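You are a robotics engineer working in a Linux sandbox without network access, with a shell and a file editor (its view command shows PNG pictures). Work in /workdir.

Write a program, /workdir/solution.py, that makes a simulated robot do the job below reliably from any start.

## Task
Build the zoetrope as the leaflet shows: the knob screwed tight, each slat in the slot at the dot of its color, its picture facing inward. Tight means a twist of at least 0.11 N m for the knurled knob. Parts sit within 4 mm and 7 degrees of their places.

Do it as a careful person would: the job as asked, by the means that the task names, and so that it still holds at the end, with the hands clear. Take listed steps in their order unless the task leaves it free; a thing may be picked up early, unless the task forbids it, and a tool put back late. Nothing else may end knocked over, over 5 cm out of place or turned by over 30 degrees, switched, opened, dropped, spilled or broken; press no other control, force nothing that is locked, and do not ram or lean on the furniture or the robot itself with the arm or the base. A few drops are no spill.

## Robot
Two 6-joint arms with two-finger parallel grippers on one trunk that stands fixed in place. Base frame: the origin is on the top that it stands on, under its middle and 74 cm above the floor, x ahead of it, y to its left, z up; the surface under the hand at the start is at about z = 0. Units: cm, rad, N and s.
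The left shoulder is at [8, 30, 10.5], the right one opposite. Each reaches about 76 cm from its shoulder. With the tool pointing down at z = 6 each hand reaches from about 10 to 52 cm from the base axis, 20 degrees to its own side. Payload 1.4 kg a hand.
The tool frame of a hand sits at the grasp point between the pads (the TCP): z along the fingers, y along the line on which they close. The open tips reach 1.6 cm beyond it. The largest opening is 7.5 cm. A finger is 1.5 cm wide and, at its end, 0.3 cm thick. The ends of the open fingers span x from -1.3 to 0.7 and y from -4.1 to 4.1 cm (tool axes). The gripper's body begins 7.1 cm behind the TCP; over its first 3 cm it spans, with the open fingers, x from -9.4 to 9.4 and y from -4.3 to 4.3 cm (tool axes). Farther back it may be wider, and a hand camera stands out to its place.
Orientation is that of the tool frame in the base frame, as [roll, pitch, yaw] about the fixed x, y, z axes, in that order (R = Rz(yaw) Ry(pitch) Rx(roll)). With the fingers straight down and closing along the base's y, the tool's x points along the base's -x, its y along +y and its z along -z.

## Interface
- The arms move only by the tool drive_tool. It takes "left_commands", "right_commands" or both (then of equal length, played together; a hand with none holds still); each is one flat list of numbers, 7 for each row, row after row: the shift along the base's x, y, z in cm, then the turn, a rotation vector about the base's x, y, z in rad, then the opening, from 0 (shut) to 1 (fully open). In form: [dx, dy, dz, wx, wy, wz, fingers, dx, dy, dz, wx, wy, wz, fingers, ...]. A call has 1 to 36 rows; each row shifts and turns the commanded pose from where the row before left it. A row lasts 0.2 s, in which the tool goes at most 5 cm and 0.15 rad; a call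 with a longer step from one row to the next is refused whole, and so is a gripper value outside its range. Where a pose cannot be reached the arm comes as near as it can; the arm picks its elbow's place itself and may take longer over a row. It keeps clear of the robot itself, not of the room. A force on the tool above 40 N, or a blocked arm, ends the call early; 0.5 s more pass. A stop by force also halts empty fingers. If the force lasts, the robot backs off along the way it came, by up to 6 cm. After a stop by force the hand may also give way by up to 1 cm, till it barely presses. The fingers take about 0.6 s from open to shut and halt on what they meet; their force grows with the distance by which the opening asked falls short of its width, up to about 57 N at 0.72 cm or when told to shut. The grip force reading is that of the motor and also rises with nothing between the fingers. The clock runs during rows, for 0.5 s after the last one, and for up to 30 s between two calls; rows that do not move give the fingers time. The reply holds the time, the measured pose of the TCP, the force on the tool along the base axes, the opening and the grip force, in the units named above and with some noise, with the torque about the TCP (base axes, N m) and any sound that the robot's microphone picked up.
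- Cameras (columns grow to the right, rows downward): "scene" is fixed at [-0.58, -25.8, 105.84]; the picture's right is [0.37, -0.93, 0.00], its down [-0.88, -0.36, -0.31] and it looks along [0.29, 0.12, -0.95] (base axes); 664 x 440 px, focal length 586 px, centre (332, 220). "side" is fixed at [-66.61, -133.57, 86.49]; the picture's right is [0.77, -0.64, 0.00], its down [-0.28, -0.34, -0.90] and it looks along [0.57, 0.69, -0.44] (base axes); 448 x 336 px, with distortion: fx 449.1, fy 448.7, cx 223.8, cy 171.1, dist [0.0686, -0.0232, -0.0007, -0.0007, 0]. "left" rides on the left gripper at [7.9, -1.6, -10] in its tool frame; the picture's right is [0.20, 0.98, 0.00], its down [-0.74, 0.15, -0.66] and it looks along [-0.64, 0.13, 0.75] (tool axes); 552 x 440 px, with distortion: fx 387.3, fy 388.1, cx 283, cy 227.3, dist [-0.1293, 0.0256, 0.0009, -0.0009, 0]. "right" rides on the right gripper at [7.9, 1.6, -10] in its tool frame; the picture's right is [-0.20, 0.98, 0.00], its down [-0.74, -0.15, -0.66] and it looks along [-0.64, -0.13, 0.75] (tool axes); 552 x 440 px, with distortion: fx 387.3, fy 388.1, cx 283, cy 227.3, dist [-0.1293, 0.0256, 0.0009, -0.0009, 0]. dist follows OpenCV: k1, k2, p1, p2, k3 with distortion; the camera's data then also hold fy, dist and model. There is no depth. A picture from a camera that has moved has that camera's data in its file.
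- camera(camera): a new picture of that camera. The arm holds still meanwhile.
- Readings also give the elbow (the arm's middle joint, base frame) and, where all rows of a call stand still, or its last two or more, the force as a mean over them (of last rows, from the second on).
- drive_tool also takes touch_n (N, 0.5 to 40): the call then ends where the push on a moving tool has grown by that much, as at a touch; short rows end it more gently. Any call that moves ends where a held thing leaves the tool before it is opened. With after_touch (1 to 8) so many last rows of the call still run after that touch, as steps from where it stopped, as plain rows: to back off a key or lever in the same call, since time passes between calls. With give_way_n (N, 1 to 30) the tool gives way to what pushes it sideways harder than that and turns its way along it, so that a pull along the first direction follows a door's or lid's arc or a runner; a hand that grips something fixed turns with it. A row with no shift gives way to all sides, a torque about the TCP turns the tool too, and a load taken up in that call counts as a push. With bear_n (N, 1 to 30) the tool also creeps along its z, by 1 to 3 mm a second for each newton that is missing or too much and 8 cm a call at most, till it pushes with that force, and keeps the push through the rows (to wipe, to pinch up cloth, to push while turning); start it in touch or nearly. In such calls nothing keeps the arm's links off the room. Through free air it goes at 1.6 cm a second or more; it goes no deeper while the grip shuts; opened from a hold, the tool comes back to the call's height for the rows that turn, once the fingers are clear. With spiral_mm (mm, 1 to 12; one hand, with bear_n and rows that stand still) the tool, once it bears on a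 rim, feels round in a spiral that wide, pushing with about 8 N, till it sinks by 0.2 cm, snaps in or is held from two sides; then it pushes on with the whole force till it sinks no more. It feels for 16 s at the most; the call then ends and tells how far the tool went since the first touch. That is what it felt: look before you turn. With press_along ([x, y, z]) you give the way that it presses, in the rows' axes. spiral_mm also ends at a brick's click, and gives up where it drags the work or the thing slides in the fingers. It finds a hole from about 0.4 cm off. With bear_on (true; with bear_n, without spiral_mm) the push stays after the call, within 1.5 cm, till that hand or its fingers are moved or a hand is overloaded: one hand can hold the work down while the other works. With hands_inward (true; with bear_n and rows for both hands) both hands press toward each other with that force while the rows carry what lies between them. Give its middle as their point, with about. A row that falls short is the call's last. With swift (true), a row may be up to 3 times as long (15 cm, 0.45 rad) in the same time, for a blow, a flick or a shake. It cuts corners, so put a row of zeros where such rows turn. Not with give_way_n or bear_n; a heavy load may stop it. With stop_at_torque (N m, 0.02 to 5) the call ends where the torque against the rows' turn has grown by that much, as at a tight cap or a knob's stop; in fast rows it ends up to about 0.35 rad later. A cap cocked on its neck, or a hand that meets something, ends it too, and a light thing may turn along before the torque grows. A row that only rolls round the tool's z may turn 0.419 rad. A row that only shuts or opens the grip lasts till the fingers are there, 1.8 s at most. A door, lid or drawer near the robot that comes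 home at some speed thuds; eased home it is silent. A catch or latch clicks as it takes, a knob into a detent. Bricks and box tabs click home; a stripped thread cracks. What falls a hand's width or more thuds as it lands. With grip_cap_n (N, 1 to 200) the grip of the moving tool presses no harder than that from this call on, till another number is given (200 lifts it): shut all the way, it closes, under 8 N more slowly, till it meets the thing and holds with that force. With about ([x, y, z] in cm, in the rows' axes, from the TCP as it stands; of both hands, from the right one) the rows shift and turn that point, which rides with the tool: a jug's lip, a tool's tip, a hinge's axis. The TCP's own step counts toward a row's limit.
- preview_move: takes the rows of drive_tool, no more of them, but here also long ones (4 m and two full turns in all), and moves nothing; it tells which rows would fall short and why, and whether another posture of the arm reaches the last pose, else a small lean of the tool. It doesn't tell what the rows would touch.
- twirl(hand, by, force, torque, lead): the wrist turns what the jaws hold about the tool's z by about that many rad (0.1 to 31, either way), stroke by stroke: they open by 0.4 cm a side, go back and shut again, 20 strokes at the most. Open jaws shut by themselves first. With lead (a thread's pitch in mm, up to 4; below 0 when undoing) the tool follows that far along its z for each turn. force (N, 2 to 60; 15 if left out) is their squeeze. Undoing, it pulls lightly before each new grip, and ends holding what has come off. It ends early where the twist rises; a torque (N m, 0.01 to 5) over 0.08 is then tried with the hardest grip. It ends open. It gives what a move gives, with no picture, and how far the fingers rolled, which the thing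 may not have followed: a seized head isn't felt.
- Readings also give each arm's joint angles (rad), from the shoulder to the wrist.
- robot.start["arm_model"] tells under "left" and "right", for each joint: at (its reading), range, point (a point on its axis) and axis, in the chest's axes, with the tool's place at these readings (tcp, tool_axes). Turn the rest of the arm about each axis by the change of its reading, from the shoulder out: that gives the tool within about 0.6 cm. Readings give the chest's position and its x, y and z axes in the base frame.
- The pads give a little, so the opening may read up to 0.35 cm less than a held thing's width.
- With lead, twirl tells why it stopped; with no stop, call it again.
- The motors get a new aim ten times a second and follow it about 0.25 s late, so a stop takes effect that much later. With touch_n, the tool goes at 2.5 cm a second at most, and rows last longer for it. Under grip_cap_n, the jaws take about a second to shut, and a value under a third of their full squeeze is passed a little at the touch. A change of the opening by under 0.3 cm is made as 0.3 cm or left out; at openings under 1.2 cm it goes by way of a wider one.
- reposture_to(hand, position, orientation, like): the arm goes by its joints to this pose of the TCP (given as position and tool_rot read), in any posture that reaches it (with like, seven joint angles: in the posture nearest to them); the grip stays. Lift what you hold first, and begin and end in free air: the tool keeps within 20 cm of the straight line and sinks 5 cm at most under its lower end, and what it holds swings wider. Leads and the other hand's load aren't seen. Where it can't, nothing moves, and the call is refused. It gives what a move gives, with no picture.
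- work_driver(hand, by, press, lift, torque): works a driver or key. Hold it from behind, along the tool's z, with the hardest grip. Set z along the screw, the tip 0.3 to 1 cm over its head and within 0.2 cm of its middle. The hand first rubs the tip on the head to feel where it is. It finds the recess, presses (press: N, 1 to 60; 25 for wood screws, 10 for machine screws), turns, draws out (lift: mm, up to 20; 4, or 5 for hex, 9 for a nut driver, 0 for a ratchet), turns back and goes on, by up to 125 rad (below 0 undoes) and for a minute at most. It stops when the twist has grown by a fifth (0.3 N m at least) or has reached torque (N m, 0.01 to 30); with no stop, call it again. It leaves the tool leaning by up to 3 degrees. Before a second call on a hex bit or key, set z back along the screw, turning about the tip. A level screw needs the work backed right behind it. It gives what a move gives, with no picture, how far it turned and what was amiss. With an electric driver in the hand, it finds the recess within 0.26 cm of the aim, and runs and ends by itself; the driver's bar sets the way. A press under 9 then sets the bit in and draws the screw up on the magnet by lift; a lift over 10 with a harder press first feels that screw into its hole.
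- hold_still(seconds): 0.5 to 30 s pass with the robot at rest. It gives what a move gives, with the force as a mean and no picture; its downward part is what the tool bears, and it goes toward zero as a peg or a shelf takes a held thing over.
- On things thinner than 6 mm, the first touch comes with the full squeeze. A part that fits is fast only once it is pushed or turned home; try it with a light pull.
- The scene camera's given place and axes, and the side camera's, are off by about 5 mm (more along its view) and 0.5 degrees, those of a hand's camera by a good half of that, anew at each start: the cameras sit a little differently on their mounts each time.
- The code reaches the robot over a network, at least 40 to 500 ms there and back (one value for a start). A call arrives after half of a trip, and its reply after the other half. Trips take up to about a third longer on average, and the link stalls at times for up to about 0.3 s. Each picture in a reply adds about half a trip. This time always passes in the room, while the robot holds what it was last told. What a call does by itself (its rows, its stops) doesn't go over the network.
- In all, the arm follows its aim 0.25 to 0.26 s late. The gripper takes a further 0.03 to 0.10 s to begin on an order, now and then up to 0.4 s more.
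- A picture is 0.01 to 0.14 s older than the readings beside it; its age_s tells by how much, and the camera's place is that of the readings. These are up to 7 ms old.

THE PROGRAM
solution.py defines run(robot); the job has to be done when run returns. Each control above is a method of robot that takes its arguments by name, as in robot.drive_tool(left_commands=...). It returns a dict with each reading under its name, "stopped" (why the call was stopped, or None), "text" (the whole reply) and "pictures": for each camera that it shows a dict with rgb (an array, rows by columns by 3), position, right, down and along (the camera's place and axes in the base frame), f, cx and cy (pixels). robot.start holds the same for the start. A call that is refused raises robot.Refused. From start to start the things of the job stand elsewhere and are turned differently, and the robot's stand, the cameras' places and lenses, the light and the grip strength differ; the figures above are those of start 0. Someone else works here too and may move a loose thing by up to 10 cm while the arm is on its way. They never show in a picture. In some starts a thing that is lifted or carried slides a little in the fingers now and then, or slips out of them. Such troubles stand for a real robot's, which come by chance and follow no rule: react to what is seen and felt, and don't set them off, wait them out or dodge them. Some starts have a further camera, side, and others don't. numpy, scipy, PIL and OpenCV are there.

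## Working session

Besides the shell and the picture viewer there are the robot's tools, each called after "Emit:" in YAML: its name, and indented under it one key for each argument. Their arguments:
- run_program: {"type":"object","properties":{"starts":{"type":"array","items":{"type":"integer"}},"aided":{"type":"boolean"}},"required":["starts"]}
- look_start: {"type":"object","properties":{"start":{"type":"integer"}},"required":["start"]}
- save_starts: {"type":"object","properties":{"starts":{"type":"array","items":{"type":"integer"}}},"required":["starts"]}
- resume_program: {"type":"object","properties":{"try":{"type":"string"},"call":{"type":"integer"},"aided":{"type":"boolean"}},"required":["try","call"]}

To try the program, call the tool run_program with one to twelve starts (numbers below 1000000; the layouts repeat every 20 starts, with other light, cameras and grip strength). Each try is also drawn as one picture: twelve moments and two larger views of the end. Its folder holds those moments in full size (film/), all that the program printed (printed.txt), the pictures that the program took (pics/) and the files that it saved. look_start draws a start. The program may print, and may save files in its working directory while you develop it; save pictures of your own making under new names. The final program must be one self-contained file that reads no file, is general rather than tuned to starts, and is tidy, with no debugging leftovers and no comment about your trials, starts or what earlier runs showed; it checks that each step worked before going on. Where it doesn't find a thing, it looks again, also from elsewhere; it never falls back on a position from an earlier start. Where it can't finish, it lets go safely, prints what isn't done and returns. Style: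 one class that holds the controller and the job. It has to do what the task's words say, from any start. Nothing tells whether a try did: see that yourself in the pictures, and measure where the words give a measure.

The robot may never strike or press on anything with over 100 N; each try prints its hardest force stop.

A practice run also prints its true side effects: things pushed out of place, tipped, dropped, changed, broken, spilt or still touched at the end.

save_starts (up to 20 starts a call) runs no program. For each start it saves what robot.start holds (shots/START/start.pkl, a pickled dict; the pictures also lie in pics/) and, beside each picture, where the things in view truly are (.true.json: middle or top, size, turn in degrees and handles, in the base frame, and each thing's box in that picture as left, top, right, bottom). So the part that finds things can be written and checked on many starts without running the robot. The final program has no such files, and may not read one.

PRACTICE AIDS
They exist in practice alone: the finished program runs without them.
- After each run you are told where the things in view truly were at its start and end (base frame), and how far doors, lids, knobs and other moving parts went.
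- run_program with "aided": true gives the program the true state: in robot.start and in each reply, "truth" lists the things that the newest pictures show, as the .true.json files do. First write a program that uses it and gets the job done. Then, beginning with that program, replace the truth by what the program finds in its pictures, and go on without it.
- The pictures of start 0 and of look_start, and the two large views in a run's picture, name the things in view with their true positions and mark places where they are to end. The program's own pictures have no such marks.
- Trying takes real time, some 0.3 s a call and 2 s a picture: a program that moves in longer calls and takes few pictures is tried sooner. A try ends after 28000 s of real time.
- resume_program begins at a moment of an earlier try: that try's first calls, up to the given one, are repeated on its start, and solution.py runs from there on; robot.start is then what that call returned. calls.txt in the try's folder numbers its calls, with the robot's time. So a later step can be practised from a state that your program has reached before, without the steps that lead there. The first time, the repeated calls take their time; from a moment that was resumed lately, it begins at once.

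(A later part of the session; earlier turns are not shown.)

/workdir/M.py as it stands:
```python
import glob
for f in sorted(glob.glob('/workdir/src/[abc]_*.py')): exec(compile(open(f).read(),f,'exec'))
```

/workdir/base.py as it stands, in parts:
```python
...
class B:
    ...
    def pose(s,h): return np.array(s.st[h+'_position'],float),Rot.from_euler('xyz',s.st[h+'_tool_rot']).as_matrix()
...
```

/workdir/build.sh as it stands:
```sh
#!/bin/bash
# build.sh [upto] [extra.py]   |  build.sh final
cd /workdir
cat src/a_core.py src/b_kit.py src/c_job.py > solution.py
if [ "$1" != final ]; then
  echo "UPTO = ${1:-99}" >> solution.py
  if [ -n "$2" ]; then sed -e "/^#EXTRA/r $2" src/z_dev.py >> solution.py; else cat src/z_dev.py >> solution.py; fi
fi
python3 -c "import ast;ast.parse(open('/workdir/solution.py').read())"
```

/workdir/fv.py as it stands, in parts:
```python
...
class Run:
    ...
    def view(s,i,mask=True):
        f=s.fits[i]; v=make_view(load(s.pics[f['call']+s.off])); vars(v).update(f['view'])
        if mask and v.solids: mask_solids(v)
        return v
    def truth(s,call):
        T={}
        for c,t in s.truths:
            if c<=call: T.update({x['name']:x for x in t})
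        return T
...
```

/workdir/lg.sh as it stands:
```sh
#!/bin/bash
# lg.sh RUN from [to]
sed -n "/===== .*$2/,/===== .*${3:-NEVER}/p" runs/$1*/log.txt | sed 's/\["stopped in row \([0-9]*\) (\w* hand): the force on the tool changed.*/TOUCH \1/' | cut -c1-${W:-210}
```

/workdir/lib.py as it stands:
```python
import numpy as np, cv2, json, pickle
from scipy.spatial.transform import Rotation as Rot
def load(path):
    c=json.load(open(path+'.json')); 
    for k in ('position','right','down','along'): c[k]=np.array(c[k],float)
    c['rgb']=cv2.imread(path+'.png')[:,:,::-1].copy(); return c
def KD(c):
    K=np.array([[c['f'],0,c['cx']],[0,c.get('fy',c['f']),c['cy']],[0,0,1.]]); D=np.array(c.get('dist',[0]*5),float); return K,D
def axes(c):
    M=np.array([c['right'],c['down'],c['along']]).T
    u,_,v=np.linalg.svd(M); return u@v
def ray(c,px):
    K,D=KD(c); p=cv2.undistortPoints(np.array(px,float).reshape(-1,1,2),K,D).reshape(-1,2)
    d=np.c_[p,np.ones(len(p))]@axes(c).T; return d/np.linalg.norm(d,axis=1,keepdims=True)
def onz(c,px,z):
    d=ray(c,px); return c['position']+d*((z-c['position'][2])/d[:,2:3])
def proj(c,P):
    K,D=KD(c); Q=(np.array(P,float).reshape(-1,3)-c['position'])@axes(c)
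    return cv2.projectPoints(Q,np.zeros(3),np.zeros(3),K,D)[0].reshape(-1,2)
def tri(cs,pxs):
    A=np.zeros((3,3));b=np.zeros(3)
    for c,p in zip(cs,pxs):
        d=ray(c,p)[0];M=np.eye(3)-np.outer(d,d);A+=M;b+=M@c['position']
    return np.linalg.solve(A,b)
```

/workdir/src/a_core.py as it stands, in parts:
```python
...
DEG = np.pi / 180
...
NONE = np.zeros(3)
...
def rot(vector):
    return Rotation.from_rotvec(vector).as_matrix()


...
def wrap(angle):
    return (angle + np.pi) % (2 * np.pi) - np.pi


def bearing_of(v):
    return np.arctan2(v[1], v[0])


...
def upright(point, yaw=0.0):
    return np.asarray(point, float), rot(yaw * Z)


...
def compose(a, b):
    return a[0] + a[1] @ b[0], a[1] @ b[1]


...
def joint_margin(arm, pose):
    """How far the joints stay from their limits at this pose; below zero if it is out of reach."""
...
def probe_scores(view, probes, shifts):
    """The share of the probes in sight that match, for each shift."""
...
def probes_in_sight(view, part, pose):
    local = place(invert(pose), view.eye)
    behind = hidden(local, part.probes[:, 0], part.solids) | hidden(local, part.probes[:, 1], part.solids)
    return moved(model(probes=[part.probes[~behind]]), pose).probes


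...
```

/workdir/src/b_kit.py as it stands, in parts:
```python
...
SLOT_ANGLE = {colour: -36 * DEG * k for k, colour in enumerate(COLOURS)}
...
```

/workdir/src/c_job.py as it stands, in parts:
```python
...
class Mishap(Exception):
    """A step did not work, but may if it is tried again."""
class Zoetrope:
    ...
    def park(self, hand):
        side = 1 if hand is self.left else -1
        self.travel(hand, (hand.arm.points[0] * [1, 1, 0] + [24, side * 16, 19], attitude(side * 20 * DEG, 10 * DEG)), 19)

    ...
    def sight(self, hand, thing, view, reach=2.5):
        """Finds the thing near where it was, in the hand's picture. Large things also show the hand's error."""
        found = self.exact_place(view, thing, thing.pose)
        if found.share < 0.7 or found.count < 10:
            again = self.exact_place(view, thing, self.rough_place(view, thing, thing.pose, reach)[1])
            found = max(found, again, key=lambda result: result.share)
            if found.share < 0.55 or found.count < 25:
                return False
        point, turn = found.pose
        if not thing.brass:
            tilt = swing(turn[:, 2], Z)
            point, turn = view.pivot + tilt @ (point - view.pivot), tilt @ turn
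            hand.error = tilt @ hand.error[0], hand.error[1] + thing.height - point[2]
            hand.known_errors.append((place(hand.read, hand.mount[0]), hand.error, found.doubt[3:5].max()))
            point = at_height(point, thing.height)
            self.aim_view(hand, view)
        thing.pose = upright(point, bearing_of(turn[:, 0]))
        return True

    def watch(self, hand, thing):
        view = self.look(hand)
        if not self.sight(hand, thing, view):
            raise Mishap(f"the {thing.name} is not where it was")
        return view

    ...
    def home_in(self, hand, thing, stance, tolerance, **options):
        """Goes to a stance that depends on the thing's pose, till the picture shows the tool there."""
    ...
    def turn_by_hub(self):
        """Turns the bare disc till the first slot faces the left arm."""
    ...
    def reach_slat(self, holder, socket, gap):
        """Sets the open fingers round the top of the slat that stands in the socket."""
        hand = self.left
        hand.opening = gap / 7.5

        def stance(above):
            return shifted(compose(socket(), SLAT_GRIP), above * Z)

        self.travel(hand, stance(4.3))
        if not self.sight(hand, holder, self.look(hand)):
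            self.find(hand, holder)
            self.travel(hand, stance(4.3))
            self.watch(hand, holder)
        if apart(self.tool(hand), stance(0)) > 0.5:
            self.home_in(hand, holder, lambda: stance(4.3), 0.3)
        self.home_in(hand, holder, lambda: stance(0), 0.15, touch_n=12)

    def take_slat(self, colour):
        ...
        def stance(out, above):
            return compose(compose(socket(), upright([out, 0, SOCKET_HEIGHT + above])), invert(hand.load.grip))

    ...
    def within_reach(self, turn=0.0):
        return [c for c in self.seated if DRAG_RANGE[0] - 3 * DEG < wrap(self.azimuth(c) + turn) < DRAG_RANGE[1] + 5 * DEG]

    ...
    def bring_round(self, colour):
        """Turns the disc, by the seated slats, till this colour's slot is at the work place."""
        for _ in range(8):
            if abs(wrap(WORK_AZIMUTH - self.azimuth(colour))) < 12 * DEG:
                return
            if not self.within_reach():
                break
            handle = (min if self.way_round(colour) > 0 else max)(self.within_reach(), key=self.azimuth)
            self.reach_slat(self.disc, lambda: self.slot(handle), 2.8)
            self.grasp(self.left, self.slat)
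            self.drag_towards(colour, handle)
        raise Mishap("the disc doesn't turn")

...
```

```bash
cd /workdir && W=200 ./lg.sh 016_start171 orange | head -60
```

```text
[178 t614] ===== mounting the orange slat
[179 t620]  l travel<reach_slat<take_slat 23 d [ 14.44 -29.05  -6.21] p [44.29, 17.03, 12.44] F [-0.6, -0.3, 0.3] o 3.59   
[180 t620]   sight 651 slat tray True 0.96 49 [33.94 10.24  0.4 ] yaw -4.1 err [ 0.8 -6.  -2.3] 0.39 tool [44.29 16.96 12.85] dbt 0.021 
[181 t623]  l home_in<reach_slat<take_slat 2 d [ 0.04 -0.24 -4.05] p [44.32, 16.81, 8.4] F [-0.1, 0.8, 0.0] o 3.59 {'touch_n': 12}  
[182 t623]   sight 663 slat tray True 0.91 62 [33.9  10.27  0.4 ] yaw -4.1 err [ 0.8 -6.  -2.3] 0.32 tool [44.31 16.75  8.75] dbt 0.015 
[183 t625]  l fingers<grasp<take 3 d [0. 0. 0.] p [44.32, 16.82, 8.26] F [0.0, 0.0, 0.3] o 0.31   
[184 t627]  l take_slat<mount_slat<f 4 d [0.  0.  2.2] p [44.31, 16.78, 10.38] F [-0.3, -0.3, -1.0] o 0.31   
[185 t631]  l travel<insert_slat<mount_slat 17 d [-17.56 -21.1    6.65] p [26.65, -4.46, 17.06] F [1.8, -2.7, 1.6] o 0.31   
[186 t631]   load 668 pic 186 slat p [26.85 -4.61  8.91] d [-0.   -0.03 -0.02] [-0.1  0.2  0.4] share 0.76 54
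[186 t631]   sight 694 disc True 0.99 152 [20.82 -9.47  5.49] yaw -25.9 err [-2.2 -4.5 -2.2] 0.63 tool [26.66 -4.47 17.62] dbt 0.060 RE
[187 t637]  l home_in<insert_slat<mount_slat 20 d [ -1.74 -12.26  -1.3 ] p [24.86, -16.55, 15.86] F [2.0, -2.0, 0.6] o 0.31   
[188 t637]   load 700 pic 188 slat p [ 25.49 -19.09   8.6 ] d [-0.01  0.01  0.02] [0.2 0.2 0.4] share 0.86 60
[188 t637]   sight 713 disc True 0.98 139 [20.92 -9.25  5.49] yaw -26.5 err [-3.3 -5.2 -2.1] 0.66 tool [ 24.81 -16.62  16.56] dbt 0.043 
[189 t639]  l home_in<insert_slat<mount_slat 4 d [-0.55  1.42 -0.87] p [24.41, -15.2, 14.87] F [0.4, -1.4, -0.8] o 0.31   
[190 t639]   load 719 pic 190 slat p [ 24.94 -17.57   7.6 ] d [-0.01 -0.01 -0.02] [0.  0.2 0.3] share 0.82 58
[190 t639]   sight 730 disc True 0.95 174 [21.06 -9.23  5.49] yaw -26.2 err [-3.4 -5.3 -2.1] 0.58 tool [ 24.37 -15.26  15.54] dbt 0.010 
[191 t641]  l home_in<insert_slat<mount_slat 3 d [0.07 0.08 0.18] p [24.41, -15.04, 15.09] F [2.1, -3.4, 2.0] o 0.31   
[192 t641]   load 738 pic 192 slat p [ 25.01 -17.6    7.78] d [-0.01  0.01  0.03] [0.  0.2 0.4] share 0.84 59
[192 t641]   sight 752 disc True 0.96 173 [21.08 -9.21  5.49] yaw -26.2 err [-3.4 -5.2 -2.1] 0.59 tool [ 24.36 -15.09  15.71] dbt 0.006 
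[193 t643]  l home_in<insert_slat<mount_slat 4 d [ 0.08 -0.07 -0.03] p [24.44, -15.17, 15.16] F [-0.9, 3.4, -1.5] o 0.31   
[194 t643]   load 757 pic 194 slat p [ 25.04 -17.57   7.89] d [-0.01  0.02  0.03] [0.2 0.2 0.3] share 0.83 58
[194 t643]   sight 773 disc True 0.95 172 [20.96 -9.23  5.49] yaw -26.3 err [-3.4 -5.2 -2.1] 0.60 tool [ 24.4  -15.25  15.87] dbt 0.006 
[195 t645]  l home_in<insert_slat<mount_slat 3 d [-0.08  0.06 -0.19] p [24.35, -15.06, 15.03] F [-1.8, 3.5, -1.3] o 0.31   
[196 t645]   load 776 pic 196 slat p [ 24.92 -17.38   7.71] d [-0.01  0.02  0.02] [0.2 0.3 0.3] share 0.83 58
[196 t645]   sight 794 disc True 0.96 181 [20.88 -9.24  5.49] yaw -26.3 err [-3.4 -5.2 -2.1] 0.58 tool [ 24.31 -15.13  15.69] dbt 0.006 
[197 t647]  l home_in<insert_slat<mount_slat 3 d [-0.06 -0.06 -0.  ] p [24.32, -15.12, 14.97] F [-1.0, 3.2, -1.9] o 0.31   
[198 t647]   load 795 pic 198 slat p [ 24.81 -17.49   7.58] d [-0.01 -0.02 -0.02] [-0.1  0.2  0.3] share 0.79 56
[198 t647]   sight 813 disc True 0.95 175 [20.91 -9.26  5.49] yaw -26.3 err [-3.4 -5.2 -2.1] 0.59 tool [ 24.27 -15.21  15.62] dbt 0.006 
[199 t650]  l insert_slat<mount_slat<f 7 d [ 0.    0.   -2.57] p [24.28, -15.13, 12.33] F [2.0, -2.9, 0.0] o 0.31 {'touch_n': 8}  
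[200 t650]   load 814 pic 200 slat p [ 24.75 -17.49   4.93] d [-0.01 -0.02 -0.03] [-0.1  0.2  0.2] share 0.83 59
[200 t650]   sight 825 disc True 0.97 191 [20.88 -9.25  5.49] yaw -26.3 err [-3.3 -5.2 -2.1] 0.49 tool [ 24.22 -15.23  12.88] dbt 0.010 
[201 t651]  l rise<insert_slat<mount_slat 2 d [0.   0.   2.86] p [24.36, -15.14, 15.13] F [1.7, -3.2, 1.2] o 0.31   
[202 t653]  l home_in<insert_slat<mount_slat 4 d [-0.11 -0.07  0.12] p [24.24, -15.2, 15.32] F [1.4, -3.5, 1.0] o 0.31   
[203 t653]   load 833 pic 203 slat p [ 24.87 -17.81   8.05] d [-0.01 -0.02 -0.01] [-0.1  0.2  0.3] share 0.86 61
[203 t653]   sight 849 disc True 0.94 162 [20.92 -9.24  5.49] yaw -26.4 err [-3.4 -5.2 -2.1] 0.61 tool [ 24.21 -15.23  16.01] dbt 0.006 
[204 t656]  l insert_slat<mount_slat<f 7 d [ 0.    0.   -2.57] p [24.22, -15.19, 12.73] F [0.6, -1.9, 1.1] o 0.31 {'touch_n': 8}  
[205 t656]   load 852 pic 205 slat p [ 24.84 -17.77   5.35] d [-0.01 -0.    0.  ] [-0.   0.2  0.2] share 0.82 58
[205 t656]   sight 866 disc True 0.95 173 [20.95 -9.24  5.49] yaw -26.3 err [-3.3 -5.2 -2.1] 0.57 tool [ 24.17 -15.24  13.36] dbt 0.006 
[206 t657]  l rise<insert_slat<mount_slat 1 d [0.   0.   2.35] p [24.17, -15.21, 15.14] F [-1.0, 3.5, -2.2] o 0.31   
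[207 t659]  l home_in<insert_slat<mount_slat 4 d [ 0.14  0.01 -0.  ] p [24.35, -15.17, 15.19] F [-1.5, 1.9, -1.7] o 0.31   
[208 t659]   load 871 pic 208 slat p [ 24.87 -17.51   7.83] d [-0.01  0.02  0.02] [0.2 0.2 0.3] share 0.80 56
[208 t659]   sight 882 disc True 0.94 169 [20.99 -9.2   5.49] yaw -26.1 err [-3.3 -5.1 -2.1] 0.59 tool [ 24.29 -15.26  15.83] dbt 0.006 
[209 t661]  l home_in<insert_slat<mount_slat 3 d [ 0.09  0.13 -0.15] p [24.4, -15.06, 15.04] F [-2.5, 4.1, -1.8] o 0.31   
[210 t661]   load 890 pic 210 slat p [ 24.91 -17.48   7.67] d [-0.01 -0.02 -0.02] [-0.   0.2  0.3] share 0.85 60
[210 t661]   sight 905 disc True 0.93 170 [21.06 -9.21  5.49] yaw -26.1 err [-3.4 -5.2 -2.1] 0.64 tool [ 24.35 -15.13  15.73] dbt 0.006 
[211 t663]  l home_in<insert_slat<mount_slat 3 d [ 0.09 -0.02  0.01] p [24.48, -15.15, 15.06] F [-0.9, 1.0, -1.5] o 0.31   
[212 t663]   load 909 pic 212 slat p [ 25.04 -17.53   7.63] d [-0.01 -0.03 -0.03] [-0.1  0.2  0.3] share 0.80 57
[212 t663]   sight 922 disc True 0.96 180 [20.96 -9.23  5.49] yaw -26.2 err [-3.4 -5.2 -2.1] 0.60 tool [ 24.43 -15.23  15.69] dbt 0.006 
[213 t665]  l home_in<insert_slat<mount_slat 3 d [-0.1   0.06  0.05] p [24.34, -15.02, 14.93] F [2.1, -3.5, 2.1] o 0.31   
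[214 t665]   load 928 pic 214 slat p [ 24.91 -17.33   7.6 ] d [-0.01 -0.01 -0.01] [0.1 0.2 0.3] share 0.86 61
[214 t665]   sight 941 disc True 0.95 183 [20.89 -9.25  5.49] yaw -26.4 err [-3.5 -5.2 -2.1] 0.58 tool [ 24.29 -15.07  15.63] dbt 0.006 
[215 t667]  l home_in<insert_slat<mount_slat 3 d [-0.04 -0.13  0.09] p [24.44, -15.12, 15.2] F [-1.0, 2.7, -0.2] o 0.31   
[216 t667]   load 947 pic 216 slat p [ 24.94 -17.51   7.79] d [-0.   -0.03 -0.04] [0.  0.2 0.3] share 0.86 61
[216 t667]   sight 960 disc True 0.95 172 [21.05 -9.21  5.49] yaw -26.2 err [-3.5 -5.2 -2.1] 0.61 tool [ 24.4  -15.2   15.86] dbt 0.006 
[217 t670]  l insert_slat<mount_slat<f 7 d [ 0.    0.   -2.57] p [24.36, -15.24, 12.48] F [1.5, -2.3, 1.1] o 0.31 {'touch_n': 8}  
[218 t670]   load 966 pic 218 slat p [ 24.87 -17.53   4.98] d [-0.01 -0.   -0.  ] [0.2 0.2 0.3] share 0.80 57
[218 t670]   sight 981 disc True 0.93 177 [20.96 -9.23  5.49] yaw -26.2 err [-3.3 -5.2 -2.1] 0.52 tool [ 24.32 -15.31  13.05] dbt 0.006 
[219 t671]  l rise<insert_slat<mount_slat 2 d [0.   0.   2.67] p [24.41, -15.12, 15.15] F [2.5, -2.9, 1.3] o 0.31   
[220 t673]  l home_in<insert_slat<mount_slat 4 d [-0.07 -0.05  0.04] p [24.34, -15.27, 15.33] F [-0.9, 2.2, -1.6] o 0.31   
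[221 t673]   load 985 pic 221 slat p [ 24.89 -17.68   7.97] d [-0.01 -0.01 -0.  ] [-0.   0.2  0.3] share 0.82 58
```

```bash
cd /workdir && W=200 ./lg.sh 016_start43 bearing | sed -n 8,62p
```

```text
[47 t68]  r travel<confirm<find 16 d [  4.78 -25.92   0.7 ] p [24.98, -37.63, 12.75] F [-0.1, 0.0, -1.3] o 4.77   
[48 t68]   sight 185 bearing True 0.85 57 [ 25.45 -38.89   0.48] yaw 0.0 err [-0.8  0.2  0. ] 0.11 tool [ 24.95 -37.53  12.85] dbt 0.032 
[49 t70]  r home_in<pick<mount 4 d [ 0.51 -1.36 -8.05] p [25.46, -39.09, 4.91] F [-1.0, -0.7, 1.5] o 4.77   
[50 t70]   sight 187 bearing True 0.96 64 [ 25.4  -38.98   0.45] yaw 0.0 err [-0.8  0.2  0. ] 0.11 tool [ 25.43 -38.97   5.  ] dbt 0.035 
[51 t72]  r home_in<pick<mount 2 d [-0.03 -0.01 -2.7 ] p [25.51, -39.03, 2.31] F [-1.2, -0.1, -0.1] o 4.77 {'touch_n': 12}  
[52 t72]   sight 189 bearing True 0.93 62 [ 25.4  -38.97   0.37] yaw -0.0 err [-1.2 -0.1  0. ] 0.05 tool [ 25.49 -38.9    2.35] dbt 0.036 
[53 t74]  r fingers<grasp<take 3 d [0. 0. 0.] p [25.49, -39.06, 2.3] F [0.8, -0.3, 1.3] o 2.48   
[54 t75]  r rise<mount<mount_bearing 2 d [0.   0.   3.85] p [25.66, -39.18, 6.01] F [1.3, 0.3, -1.4] o 2.48   
[55 t75]   load 191 pic 55 bearing p [ 25.61 -39.07   4.16] d [ 0.09 -0.12  0.02] [0.8 0.1 0. ] share 0.90 57
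[56 t77]  r travel<mount<mount_bearing 7 d [-2.09  9.76  0.06] p [23.45, -29.31, 6.02] F [1.4, 0.1, 0.0] o 0.0  ['stopped in row 7 (right hand): the held thing left the tool; the commanded pose is now
[56 t77] MISHAP mounting the bearing the bearing slipped out of the right hand
[57 t78]  r fingers<release<free_hands 3 d [0. 0. 0.] p [23.44, -29.28, 6.02] F [-0.5, 0.0, 0.2] o 1.81 {'grip_cap_n': 200}  
[58 t80]  r rise<release<free_hands 3 d [0.   0.   6.93] p [23.48, -29.28, 13.05] F [0.1, 0.5, -1.4] o 1.81   
[58 t80] ===== mounting the bearing
[59 t82]  r travel<confirm<find 10 d [ 14.66 -11.78  -0.16] p [38.05, -41.19, 12.84] F [-1.9, 0.6, -0.3] o 1.81   
[60 t82]   sight 201 disc True 0.97 417 [ 39.28 -42.8    0.97] yaw 4.9 err [-0.8  0.4  0. ] 0.06 tool [ 38.04 -41.11  12.9 ] dbt 0.009 
[61 t87]  r travel<sits<sits 16 d [-19.79  28.84   0.16] p [18.25, -12.5, 12.78] F [-0.1, -1.1, -0.5] o 1.81   
[62 t87]   sits bearing False [ 20.21 -11.71   3.54] seat 3.5 share 0.23
[63 t88]  r travel<confirm<find 1 d [-0.05  0.24  0.24] p [18.25, -12.14, 13.01] F [0.2, -1.4, -0.9] o 1.81   
[64 t88]   sight 212 foot True 0.90 180 [ 20.05 -11.65   0.  ] yaw 0.0 err [-1.3 -1.1 -0. ] 0.01 tool [ 18.3  -12.17  13.  ] dbt 0.006 
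[65 t89]  r home_in<mount<mount_bearing 1 d [ 1.74  0.52 -0.8 ] p [20.05, -11.58, 12.25] F [-2.5, 0.1, -0.7] o 1.81   
[66 t89]   sight 227 foot True 0.90 165 [ 20.13 -11.68   0.  ] yaw 0.0 err [-1.3 -0.8 -0. ] 0.03 tool [ 20.09 -11.62  12.25] dbt 0.005 
[67 t93]  r travel<confirm<find 16 d [  4.31 -25.62   0.72] p [24.46, -37.15, 12.97] F [0.1, -0.4, -0.6] o 4.7   
[68 t93]   sight 236 bearing False 0.36 24 [ 25.4  -38.97   0.37] yaw -0.0 err [-0.8  0.4  0. ] 0.06 tool [ 24.44 -37.04  13.04] dbt 0.030 RE
[71 t96]  r travel<confirm<find 7 d [  1.46 -10.05  -0.04] p [25.85, -47.24, 13.13] F [-0.8, 0.6, -0.3] o 4.7   
[72 t96]   sight 238 bearing True 0.79 53 [ 26.39 -49.02   0.52] yaw -0.0 err [-0.8  0.4  0. ] 0.06 tool [ 25.85 -47.09  13.17] dbt 0.025 
[73 t99]  r travel<confirm<find 9 d [16.99  2.88 -0.21] p [42.96, -44.51, 12.82] F [0.3, -1.1, 1.0] o 4.7   
[74 t99]   sight 240 bearing False 0.24 16 [ 43.91 -45.9    0.4 ] yaw 0.0 err [-0.8  0.2  0. ] 0.11 tool [ 42.93 -44.42  12.92] dbt 0.013 RE
[75 t104]  r travel<surveys<find 18 d [-18.9   27.04   7.12] p [23.91, -17.24, 20.09] F [0.4, 0.1, 0.7] o 4.7   
[78 t107]  r travel<confirm<find 12 d [ -1.32 -12.61  -7.19] p [22.6, -30.09, 12.83] F [0.7, 0.1, 0.3] o 4.7   
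[79 t107]   sight 244 bearing False 0.51 34 [ 24.21 -31.1    0.4 ] yaw 0.0 err [-1.3 -0.3  0. ] 0.09 tool [ 22.56 -30.02  12.92] dbt 0.026 RE
[80 t110]  r travel<surveys<find 8 d [5.45 0.02 7.08] p [27.85, -29.99, 19.71] F [-0.5, -0.2, -0.9] o 4.7   
[83 t113]  r travel<surveys<find 9 d [ -3.8  -12.67   0.25] p [24.18, -42.25, 20.01] F [0.2, 0.0, 0.2] o 4.7   
[86 t118]  r travel<surveys<find 20 d [-8.83 32.1  -0.  ] p [15.42, -10.46, 20.15] F [-1.3, -0.9, -0.8] o 4.7   
[88 t118] MISHAP mounting the bearing the bearing was not found
[88 t118] ===== mounting the bearing
[89 t123]  r travel<confirm<find 20 d [ 22.64 -30.64  -7.21] p [38.41, -40.78, 12.97] F [-1.5, 0.4, 0.0] o 4.7   
[90 t123]   sight 259 disc True 0.98 437 [ 39.28 -42.73   0.97] yaw 5.0 err [-0.8  0.4  0. ] 0.06 tool [ 38.4  -40.67  13.03] dbt 0.007 
[91 t128]  r travel<sits<sits 16 d [-20.17  28.39   0.03] p [17.81, -12.27, 13.13] F [-1.4, -0.8, -0.1] o 4.7   
[92 t128]   sits bearing False [ 20.1  -11.72   3.51] seat 3.5 share 0.22
[93 t129]  r travel<confirm<find 1 d [ 0.36  0.04 -0.13] p [18.13, -12.3, 12.98] F [-0.4, 0.6, 0.8] o 4.7   
[94 t129]   sight 267 foot True 0.87 178 [ 20.15 -11.71   0.  ] yaw 0.0 err [-1.3 -1.  -0. ] 0.02 tool [ 18.18 -12.36  12.99] dbt 0.006 
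[95 t130]  r home_in<mount<mount_bearing 1 d [ 1.96  0.65 -0.79] p [20.08, -11.71, 12.09] F [-1.0, 1.1, 0.8] o 4.7   
[96 t130]   sight 284 foot True 0.90 165 [ 20.15 -11.72   0.  ] yaw 0.0 err [-1.3 -0.8 -0. ] 0.02 tool [ 20.15 -11.74  12.11] dbt 0.005 
[97 t133]  r travel<confirm<find 12 d [  2.49 -18.12   0.82] p [22.84, -29.88, 12.68] F [0.8, -0.5, 0.6] o 4.7   
[98 t133]   sight 289 bearing True 0.55 37 [ 24.5  -30.48   0.32] yaw -0.0 err [-1.3 -0.3  0. ] 0.09 tool [ 22.81 -29.82  12.79] dbt 0.025 RE
[101 t137]  r travel<confirm<find 10 d [  3.45 -17.62   0.23] p [26.24, -47.38, 13.06] F [-1.0, 1.1, -0.4] o 4.7   
[102 t137]   sight 293 bearing True 0.78 52 [ 26.39 -48.99   0.5 ] yaw -0.0 err [-0.8  0.4  0. ] 0.06 tool [ 26.22 -47.21  13.11] dbt 0.025 
[103 t140]  r travel<confirm<find 10 d [-3.6  17.68 -0.13] p [22.67, -29.79, 12.79] F [0.5, -0.6, 1.1] o 4.7   
[104 t140]   sight 295 bearing False 0.48 32 [ 24.21 -30.75   0.4 ] yaw 0.0 err [-1.3 -0.3  0. ] 0.09 tool [ 22.63 -29.73  12.88] dbt 0.026 RE
[105 t143]  r travel<confirm<find 12 d [ 18.23 -16.51   0.11] p [40.8, -46.12, 12.96] F [-0.6, 1.3, -1.2] o 4.7   
[106 t143]   sight 301 bearing False 0.27 18 [ 41.81 -48.     0.4 ] yaw 0.0 err [-0.8  0.2  0. ] 0.11 tool [ 40.8  -46.04  13.07] dbt 0.014 RE
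[107 t148]  r travel<surveys<find 18 d [-16.77  28.66   7.01] p [23.82, -17.86, 20.12] F [0.7, 0.6, 0.3] o 4.7   
[110 t151]  r travel<surveys<find 9 d [  4.16 -12.12  -0.17] p [28.06, -29.82, 19.89] F [-0.1, 0.3, -0.4] o 4.7   
[113 t154]  r travel<surveys<find 9 d [ -4.01 -12.8    0.04] p [24.08, -42.43, 19.83] F [-0.1, 0.1, 0.1] o 4.7   
```

```bash
cd /workdir && W=200 ./lg.sh 016_start171 "turning" orange | head -40; python3 fv.py 016_start43 244,289,191 2 3 400x400
```

```text
[165 t587] ===== turning the disc
[166 t589]  r travel<confirm<find 1 d [-0.05 -0.17 -0.14] p [18.49, -12.02, 13.09] F [0.3, 0.2, 0.6] o 5.5   
[167 t589]   sight 601 disc True 0.94 392 [ 20.52 -11.29   5.49] yaw -19.2 err [ 1.   0.4 -0. ] -0.14 tool [ 18.45 -11.95  12.94] dbt 0.005 
[168 t591]  r home_in<turn_by_hub<f 3 d [ 2.07  0.67 -0.94] p [20.48, -11.34, 12.19] F [-0.9, 0.1, 0.2] o 5.5   
[169 t591]   sight 609 disc True 0.96 352 [ 20.49 -11.34   5.49] yaw -19.2 err [ 1.1  0.4 -0. ] -0.06 tool [ 20.49 -11.33  12.14] dbt 0.009 
[170 t594]  r home_in<turn_by_hub<f 2 d [ 0.01 -0.01 -3.75] p [20.51, -11.32, 8.48] F [0.3, 0.9, 0.3] o 5.5 {'touch_n': 12}  
[171 t594]   sight 628 disc True 0.95 308 [ 20.39 -11.27   5.49] yaw -19.1 err [ 1.2  0.4 -0. ] -0.10 tool [ 20.49 -11.35   8.41] dbt 0.009 
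[172 t597]  r fingers<grasp<turn_by_hub 3 d [0. 0. 0.] p [20.6, -11.26, 8.41] F [-0.4, 0.8, 0.6] o 3.24 {'grip_cap_n': 20}  
[173 t602]  r turn_by_hub<f<f 18 d [0. 0. 0.] p [20.55, -11.04, 8.58] F [-1.5, 0.6, 5.7] o 3.2   
[174 t604]  r fingers<release<turn_by_hub 3 d [0. 0. 0.] p [20.51, -10.98, 8.6] F [0.4, -0.7, -0.4] o 4.99 {'grip_cap_n': 200}  
[175 t605]  r rise<release<turn_by_hub 2 d [0.  0.  4.5] p [20.55, -11.37, 12.79] F [0.9, 0.3, -0.1] o 4.99   
[176 t609]  r travel<confirm<find 17 d [-2.07 -0.5   0.34] p [18.54, -11.73, 13.21] F [1.2, 1.3, 0.4] o 5.5   
[177 t609]   sight 641 disc True 0.95 397 [ 20.53 -11.31   5.49] yaw 83.1 err [ 1.1  0.4 -0. ] -0.14 tool [ 18.51 -11.69  13.06] dbt 0.006 
[178 t614]  r travel<park<turn_by_hub 19 d [ 11.5  -34.31   5.56] p [29.89, -46.23, 18.82] F [-0.3, 0.9, -0.5] o 5.5   
[178 t614] ===== mounting the orange slat
```

```bash
cd /workdir && python3 - <<'EOF'
from fv import *
R=Run('016_start171')
for c,t in R.truths:
    if 165<=c<=190:
        for x in t:
            if x['name'] in('slotted disc','zoetrope foot'): print(c,x['name'],x.get('middle'),x.get('turn'),{k:v for k,v in x.items() if 'turn' in k})
EOF
grep -n -i "moved\|someone" runs/016_start171/*.txt | head
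```

```text
165 zoetrope foot None None {}
165 slotted disc None None {}
166 zoetrope foot None None {}
166 slotted disc None None {}
167 zoetrope foot None None {}
167 slotted disc None None {}
168 zoetrope foot None None {}
168 slotted disc None None {}
169 zoetrope foot None None {}
169 slotted disc None None {}
170 zoetrope foot None None {}
170 slotted disc None None {}
171 zoetrope foot None None {}
171 slotted disc None None {}
172 zoetrope foot None None {}
172 slotted disc None None {}
173 zoetrope foot None None {}
173 slotted disc None None {}
174 zoetrope foot None None {}
174 slotted disc None None {}
175 zoetrope foot None None {}
175 slotted disc None None {}
176 zoetrope foot None None {}
176 slotted disc None None {}
177 zoetrope foot None None {}
177 slotted disc None None {}
178 zoetrope foot None None {}
178 slotted disc None None {}
179 zoetrope foot None None {}
179 slotted disc None None {}
180 zoetrope foot None None {}
180 slotted disc None None {}
181 zoetrope foot None None {}
181 slotted disc None None {}
182 zoetrope foot None None {}
182 slotted disc None None {}
183 zoetrope foot None None {}
183 slotted disc None None {}
184 zoetrope foot None None {}
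184 slotted disc None None {}
185 zoetrope foot None None {}
185 slotted disc None None {}
186 zoetrope foot None None {}
186 slotted disc None None {}
187 zoetrope foot None None {}
187 slotted disc None None {}
188 zoetrope foot None None {}
188 slotted disc None None {}
189 zoetrope foot None None {}
189 slotted disc None None {}
190 zoetrope foot None None {}
190 slotted disc None None {}
```

View /workdir/v/a.png

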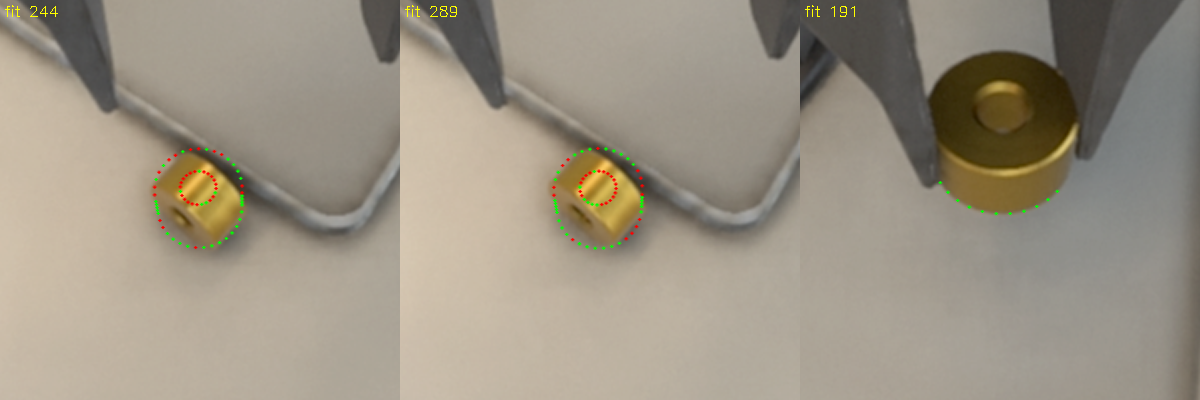

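```bash
cd /workdir && python3 - <<'EOF'
from fv import *
R=Run('016_start171')
last=None
for c,t in R.truths:
    if 160<=c<=190:
        for x in t:
            if x['name'] in('slotted disc',):
                y={k:v for k,v in x.items() if k not in('box','name','size')}
                if y!=last: print(c,y)
                last=y
EOF
W=250 ./lg.sh 016_start171 tighten turning | grep -v sight | tail -12; cat runs/016_start171/printed.txt | head -3; ls runs/016_start171 runs/016_start171/film
```

```text
160 {'centre': [20.0, -11.0, 6.4], 'yaw': 142.0, 'tilt': 0, 'foot_top_z': [4.9, 7.9]}
172 {'centre': [20.0, -11.0, 6.4], 'yaw': 143.0, 'tilt': 0, 'foot_top_z': [4.8, 8.0]}
173 {'centre': [20.0, -11.0, 6.4], 'yaw': -115.0, 'tilt': 0, 'foot_top_z': [4.9, 7.9]}
[152 t496]  r fingers<tighten_knob<f 3 d [0. 0. 0.] p [20.64, -11.29, 9.53] F [0.1, 0.7, -0.3] o 4.76   
[153 t500]  r home_in<tighten_knob<f 14 d [-0.2  -0.15  0.51] p [20.55, -11.47, 10.14] F [0.1, -0.4, -1.1] o 4.76 {'touch_n': 12}  
[155 t502]  r home_in<tighten_knob<f 1 d [-0.12  0.2  -0.09] p [20.44, -11.29, 10.02] F [-0.3, -0.3, -1.3] o 4.76 {'touch_n': 12}  
[157 t564] twirl r tighten_knob<f<f 1 d [0 0 0] p [20.56, -11.17, 9.38] F [0.4, 1.0, -0.8] o 5.81 {'hand': 'right', 'by': 10, 'force': 15, 'torque': 0.16, 'lead': 1.0} ['fingers rolled: 10.001', 'strokes: 6'] 
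[158 t565]  r fingers<tighten_knob<f 3 d [0. 0. 0.] p [20.52, -11.1, 9.37] F [0.6, 0.1, 0.0] o 4.84   
[159 t566]  r home_in<tighten_knob<f 2 d [-0.12 -0.1   0.64] p [20.5, -11.07, 10.04] F [-0.4, 1.9, -0.2] o 4.84 {'touch_n': 12}  
[161 t583] twirl r tighten_knob<f<f 1 d [0 0 0] p [20.5, -11.1, 9.91] F [0.1, 0.8, 1.3] o 3.82 {'hand': 'right', 'by': 10, 'force': 15, 'torque': 0.16, 'lead': 1.0} ['fingers rolled: 0.541', 'strokes: 2', 'stopped: the twist at the wrist rose to the 
[162 t584]  r fingers<tighten_knob<f 3 d [0. 0. 0.] p [20.56, -11.17, 9.85] F [0.4, 0.4, -0.3] o 4.8   
[163 t585]  r rise<tighten_knob<f 2 d [0.   0.   3.27] p [20.54, -11.17, 13.1] F [0.7, -0.4, -1.1] o 4.8   
[164 t587]  r travel<sits<sits 6 d [-2.01 -0.69  0.04] p [18.61, -11.73, 13.29] F [0.1, 0.6, -0.3] o 4.8   
[165 t587]   sits knob True [ 20.5  -11.31   8.02] seat 8.0 share 0.93
[165 t587] ===== turning the disc
mounting the orange slat: the slat doesn't go into the disc
mounting the orange slat: the disc doesn't turn
mounting the orange slat: the disc doesn't turn
runs/016_start171:
calls.txt
film
film.png
fits.pkl
log.txt
pics
printed.txt
solution.py

runs/016_start171/film:
00_0s.png
01_22s.png
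02_35s.png
03_56s.png
04_77s.png
05_95s.png
06_122s.png
07_143s.png
08_227s.png
09_428s.png
10_594s.png
11_713s.png
```

```bash
cd /workdir && cat > t_id.py <<'EOF'
from fv import *
for d in sys.argv[1:]:
    R=Run(d); out=[]
    for e in R.D['events']:
        if e['kind']!='sight' or e['name']!='disc' or not e['ok']: continue
        f=R.fits[e['index']]
        v=R.view(e['index']); p=f['result'].pose; part=f['part']
        n=(len(part.probes)-30)//4
        T=R.truth(e['call'])['slotted disc']['yaw']+90; err=wrap((T*DEG-bearing_of(p[1][:,0])))/DEG
        sc=[probe_scores(v,probes_in_sight(v,part,compose(p,upright(NONE,k*36*DEG))),NONE[None])[0] for k in range(10)]
        sc=np.roll(sc,-int(round(err/36)))
        out.append((e['hand'][0],n,sc[0],max(sc[1:]),abs(err),f['result'].share,f['result'].count))
    print(d)
    for key in sorted({o[:2] for o in out}):
        a=np.array([o[2:] for o in out if o[:2]==key]); print('  ',key,len(a),'true min %.2f mean %.2f  other max %.2f  margin min %.2f  yawerr %.0f share min %.2f count min %d'%(a[:,0].min(),a[:,0].mean(),a[:,1].max(),(a[:,0]-a[:,1]).min(),a[:,2].max(),a[:,3].min(),a[:,4].min()))
EOF
python3 t_id.py 016_start20 016_start171; grep -c . runs/016_start20/log.txt; grep "SORT\|MISHAP" runs/016*/log.txt | cut -c1-150 | grep SORT
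```

```text
016_start20
   ('l', 0) 6 true min 0.63 mean 0.72  other max 0.38  margin min 0.33  yawerr 1 share min 0.96 count min 177
   ('l', 1) 5 true min 0.61 mean 0.72  other max 0.44  margin min 0.25  yawerr 1 share min 0.93 count min 160
   ('l', 2) 9 true min 0.64 mean 0.75  other max 0.45  margin min 0.22  yawerr 1 share min 0.86 count min 161
   ('l', 3) 5 true min 0.72 mean 0.76  other max 0.47  margin min 0.25  yawerr 1 share min 0.89 count min 141
   ('l', 4) 6 true min 0.70 mean 0.78  other max 0.37  margin min 0.33  yawerr 0 share min 0.83 count min 140
   ('l', 5) 15 true min 0.00 mean 0.43  other max 0.47  margin min -0.22  yawerr 1 share min 0.86 count min 75
   ('l', 6) 21 true min 0.37 mean 0.72  other max 0.52  margin min -0.09  yawerr 1 share min 0.80 count min 75
   ('l', 7) 5 true min 0.71 mean 0.75  other max 0.33  margin min 0.41  yawerr 0 share min 0.79 count min 122
   ('l', 8) 9 true min 0.71 mean 0.77  other max 0.34  margin min 0.41  yawerr 0 share min 0.80 count min 123
   ('l', 9) 6 true min 0.56 mean 0.64  other max 0.22  margin min 0.39  yawerr 0 share min 0.75 count min 61
   ('r', 0) 21 true min 0.84 mean 0.85  other max 0.25  margin min 0.60  yawerr 1 share min 0.95 count min 340
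016_start171
   ('l', 0) 23 true min 0.62 mean 0.70  other max 0.49  margin min 0.14  yawerr 2 share min 0.93 count min 139
   ('r', 0) 24 true min 0.84 mean 0.85  other max 0.28  margin min 0.56  yawerr 109 share min 0.92 count min 308
513
runs/016_start171/log.txt:[16 t28] SORT True [0.87 2.06 1.35 1.68 1.44 2.26 1.62 2.08 1.26 2.07] margin 1.93
runs/016_start20/log.txt:[16 t26] SORT True [0.69 2.08 1.96 1.63 1.22 2.2  1.63 2.   1.08 2.08] margin 1.63
runs/016_start43/log.txt:[16 t25] SORT True [1.08 2.12 2.03 1.78 1.5  2.27 1.69 2.01 1.19 2.1 ] margin 2.09
```

View /workdir/runs/016_start20/film.png

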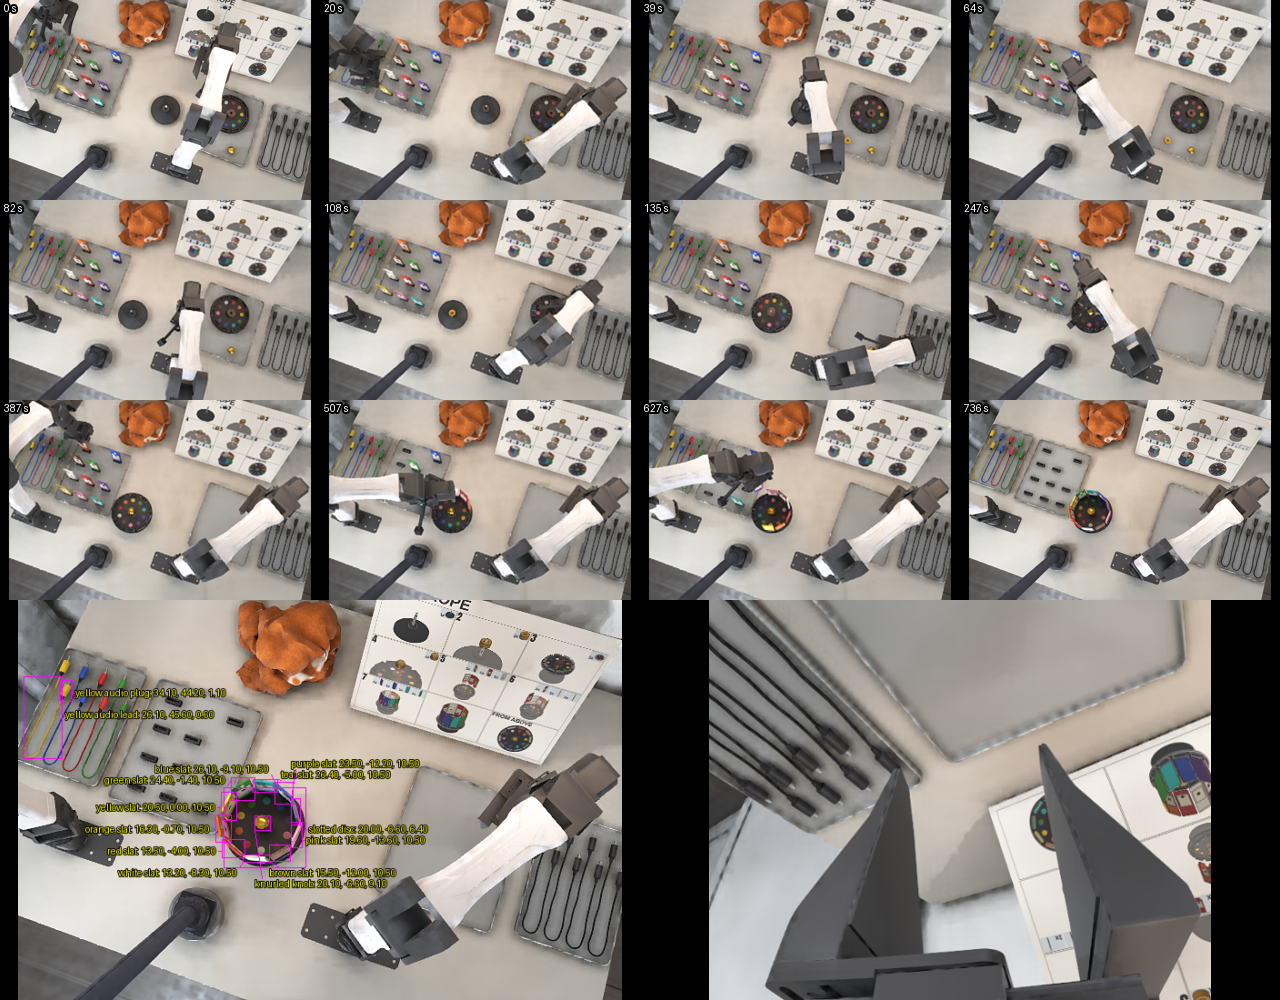

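```bash
cd /workdir && python3 - <<'EOF'
from fv import *
R=Run('016_start20'); L=[]
for e in R.D['events']:
    if e['kind']!='sight' or e['name']!='disc' or not e['ok'] or e['hand']!='left': continue
    f=R.fits[e['index']]; v=R.view(e['index']); p=f['result'].pose; part=f['part']
    pr=probes_in_sight(v,part,p); s=probe_scores(v,pr,NONE[None])[0]
    if s<0.55: L.append(e['index']); print(e['index'],e['step'],e['who'],'%.2f'%s,len(pr),f['result'].count)
EOF
```

```text
1294 mounting the yellow slat watch<home_in<reach_slat 0.40 5 75
1321 mounting the yellow slat watch<home_in<reach_slat 0.40 5 76
1347 mounting the yellow slat reach_slat<bring_round<mount_slat 0.53 14 137
1360 mounting the yellow slat watch<home_in<reach_slat 0.00 6 86
1373 mounting the yellow slat watch<home_in<reach_slat 0.00 6 83
1383 mounting the yellow slat watch<home_in<reach_slat 0.00 6 84
1444 mounting the yellow slat watch<insert_slat<mount_slat 0.49 11 123
1458 mounting the yellow slat watch<home_in<insert_slat 0.51 9 113
1498 mounting the yellow slat watch<insert_slat<mount_slat 0.00 6 83
1536 mounting the purple slat watch<home_in<reach_slat 0.37 7 76
1552 mounting the purple slat watch<home_in<reach_slat 0.37 7 75
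```

```bash
cd /workdir && python3 fv.py 016_start20 1294,1360,1458,1498 1.1 2
```

```text
(no output)
```

View /workdir/v/a.png

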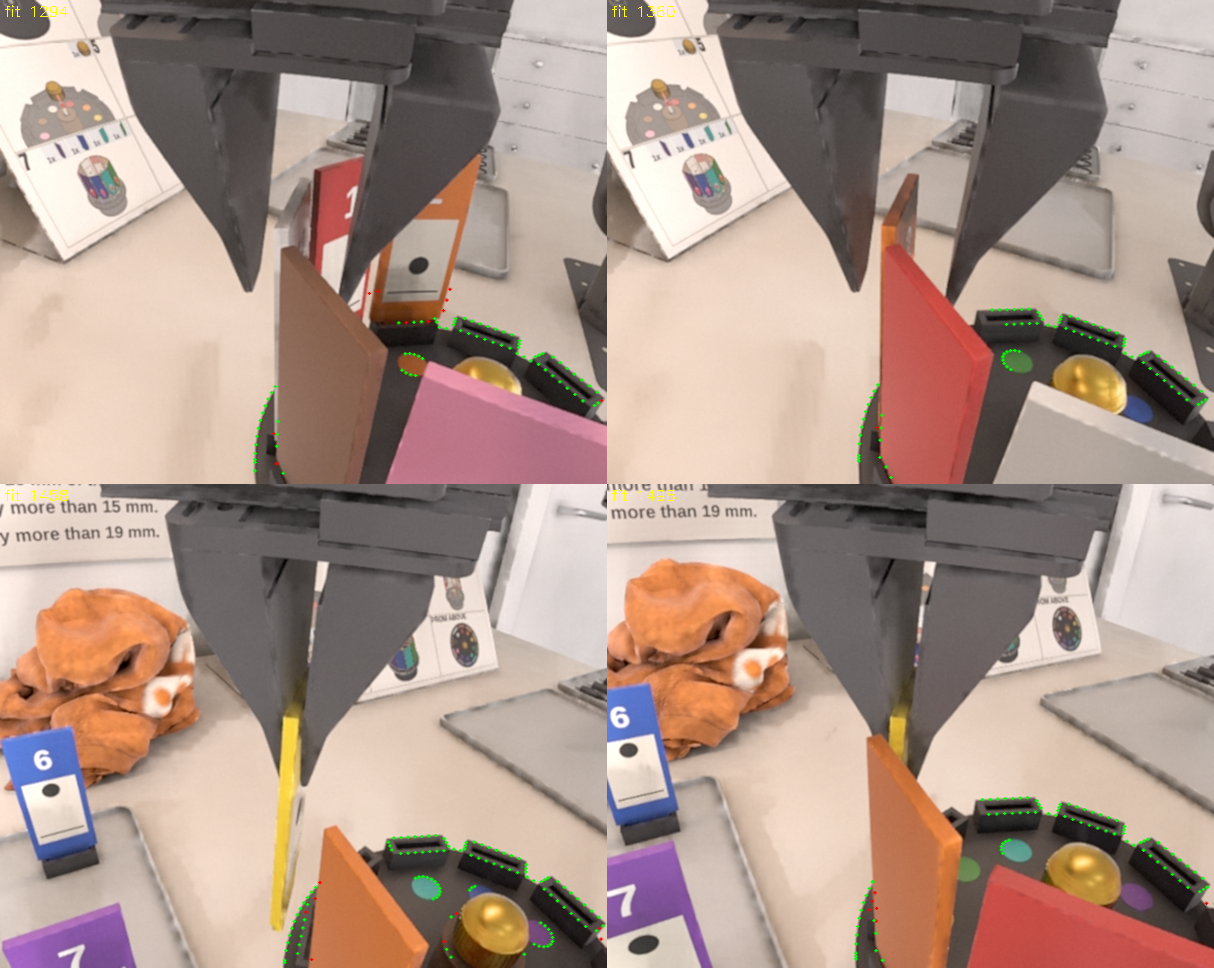

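```bash
cd /workdir && python3 - <<'EOF'
p='src/c_job.py'; s=open(p).read()
s=s.replace('''        point, turn = found.pose
        if not thing.brass:
            tilt''','''        point, turn = found.pose
        if thing is self.disc:
            turn = turn @ turn_by_dots(view, thing.part, found.pose)
        if not thing.brass:
            tilt''')
s=s.replace('''        self.watch(hand, holder)
        self.home_in(hand, holder, lambda: stance(0.6 * outside, 1.2), 0.5)
''','''        self.watch(hand, holder)
        if joint_margin(hand.arm, stance(0, 0.6)) < 0:
            raise Mishap("the slot is out of the left hand's reach")
        self.home_in(hand, holder, lambda: stance(0.6 * outside, 1.2), 0.5)
''')
s=s.replace('''            if not self.within_reach():
                break
            handle''','''            if not self.seated:
                self.park(self.left)
                self.turn_by_hub()
                continue
            if not self.within_reach():
                break
            handle''')
open(p,'w').write(s)
p='src/b_kit.py'; s=open(p).read()
s=s.rstrip('\n')+'''


def turn_by_dots(view, part, pose):
    """The disc's slots are all alike: the further turn, by whole slots, that its colours clearly ask for."""
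    turns = [rot(angle * Z) for angle in SLOT_ANGLE.values()]
    scores = [probe_scores(view, probes_in_sight(view, part, (pose[0], pose[1] @ turn)), NONE[None])[0] for turn in turns]
    return turns[np.argmax(scores) if max(scores) > max(0.58, scores[0] + 0.2) else 0]
'''
open(p,'w').write(s)
EOF
./build.sh
```

```text
(no output)
```

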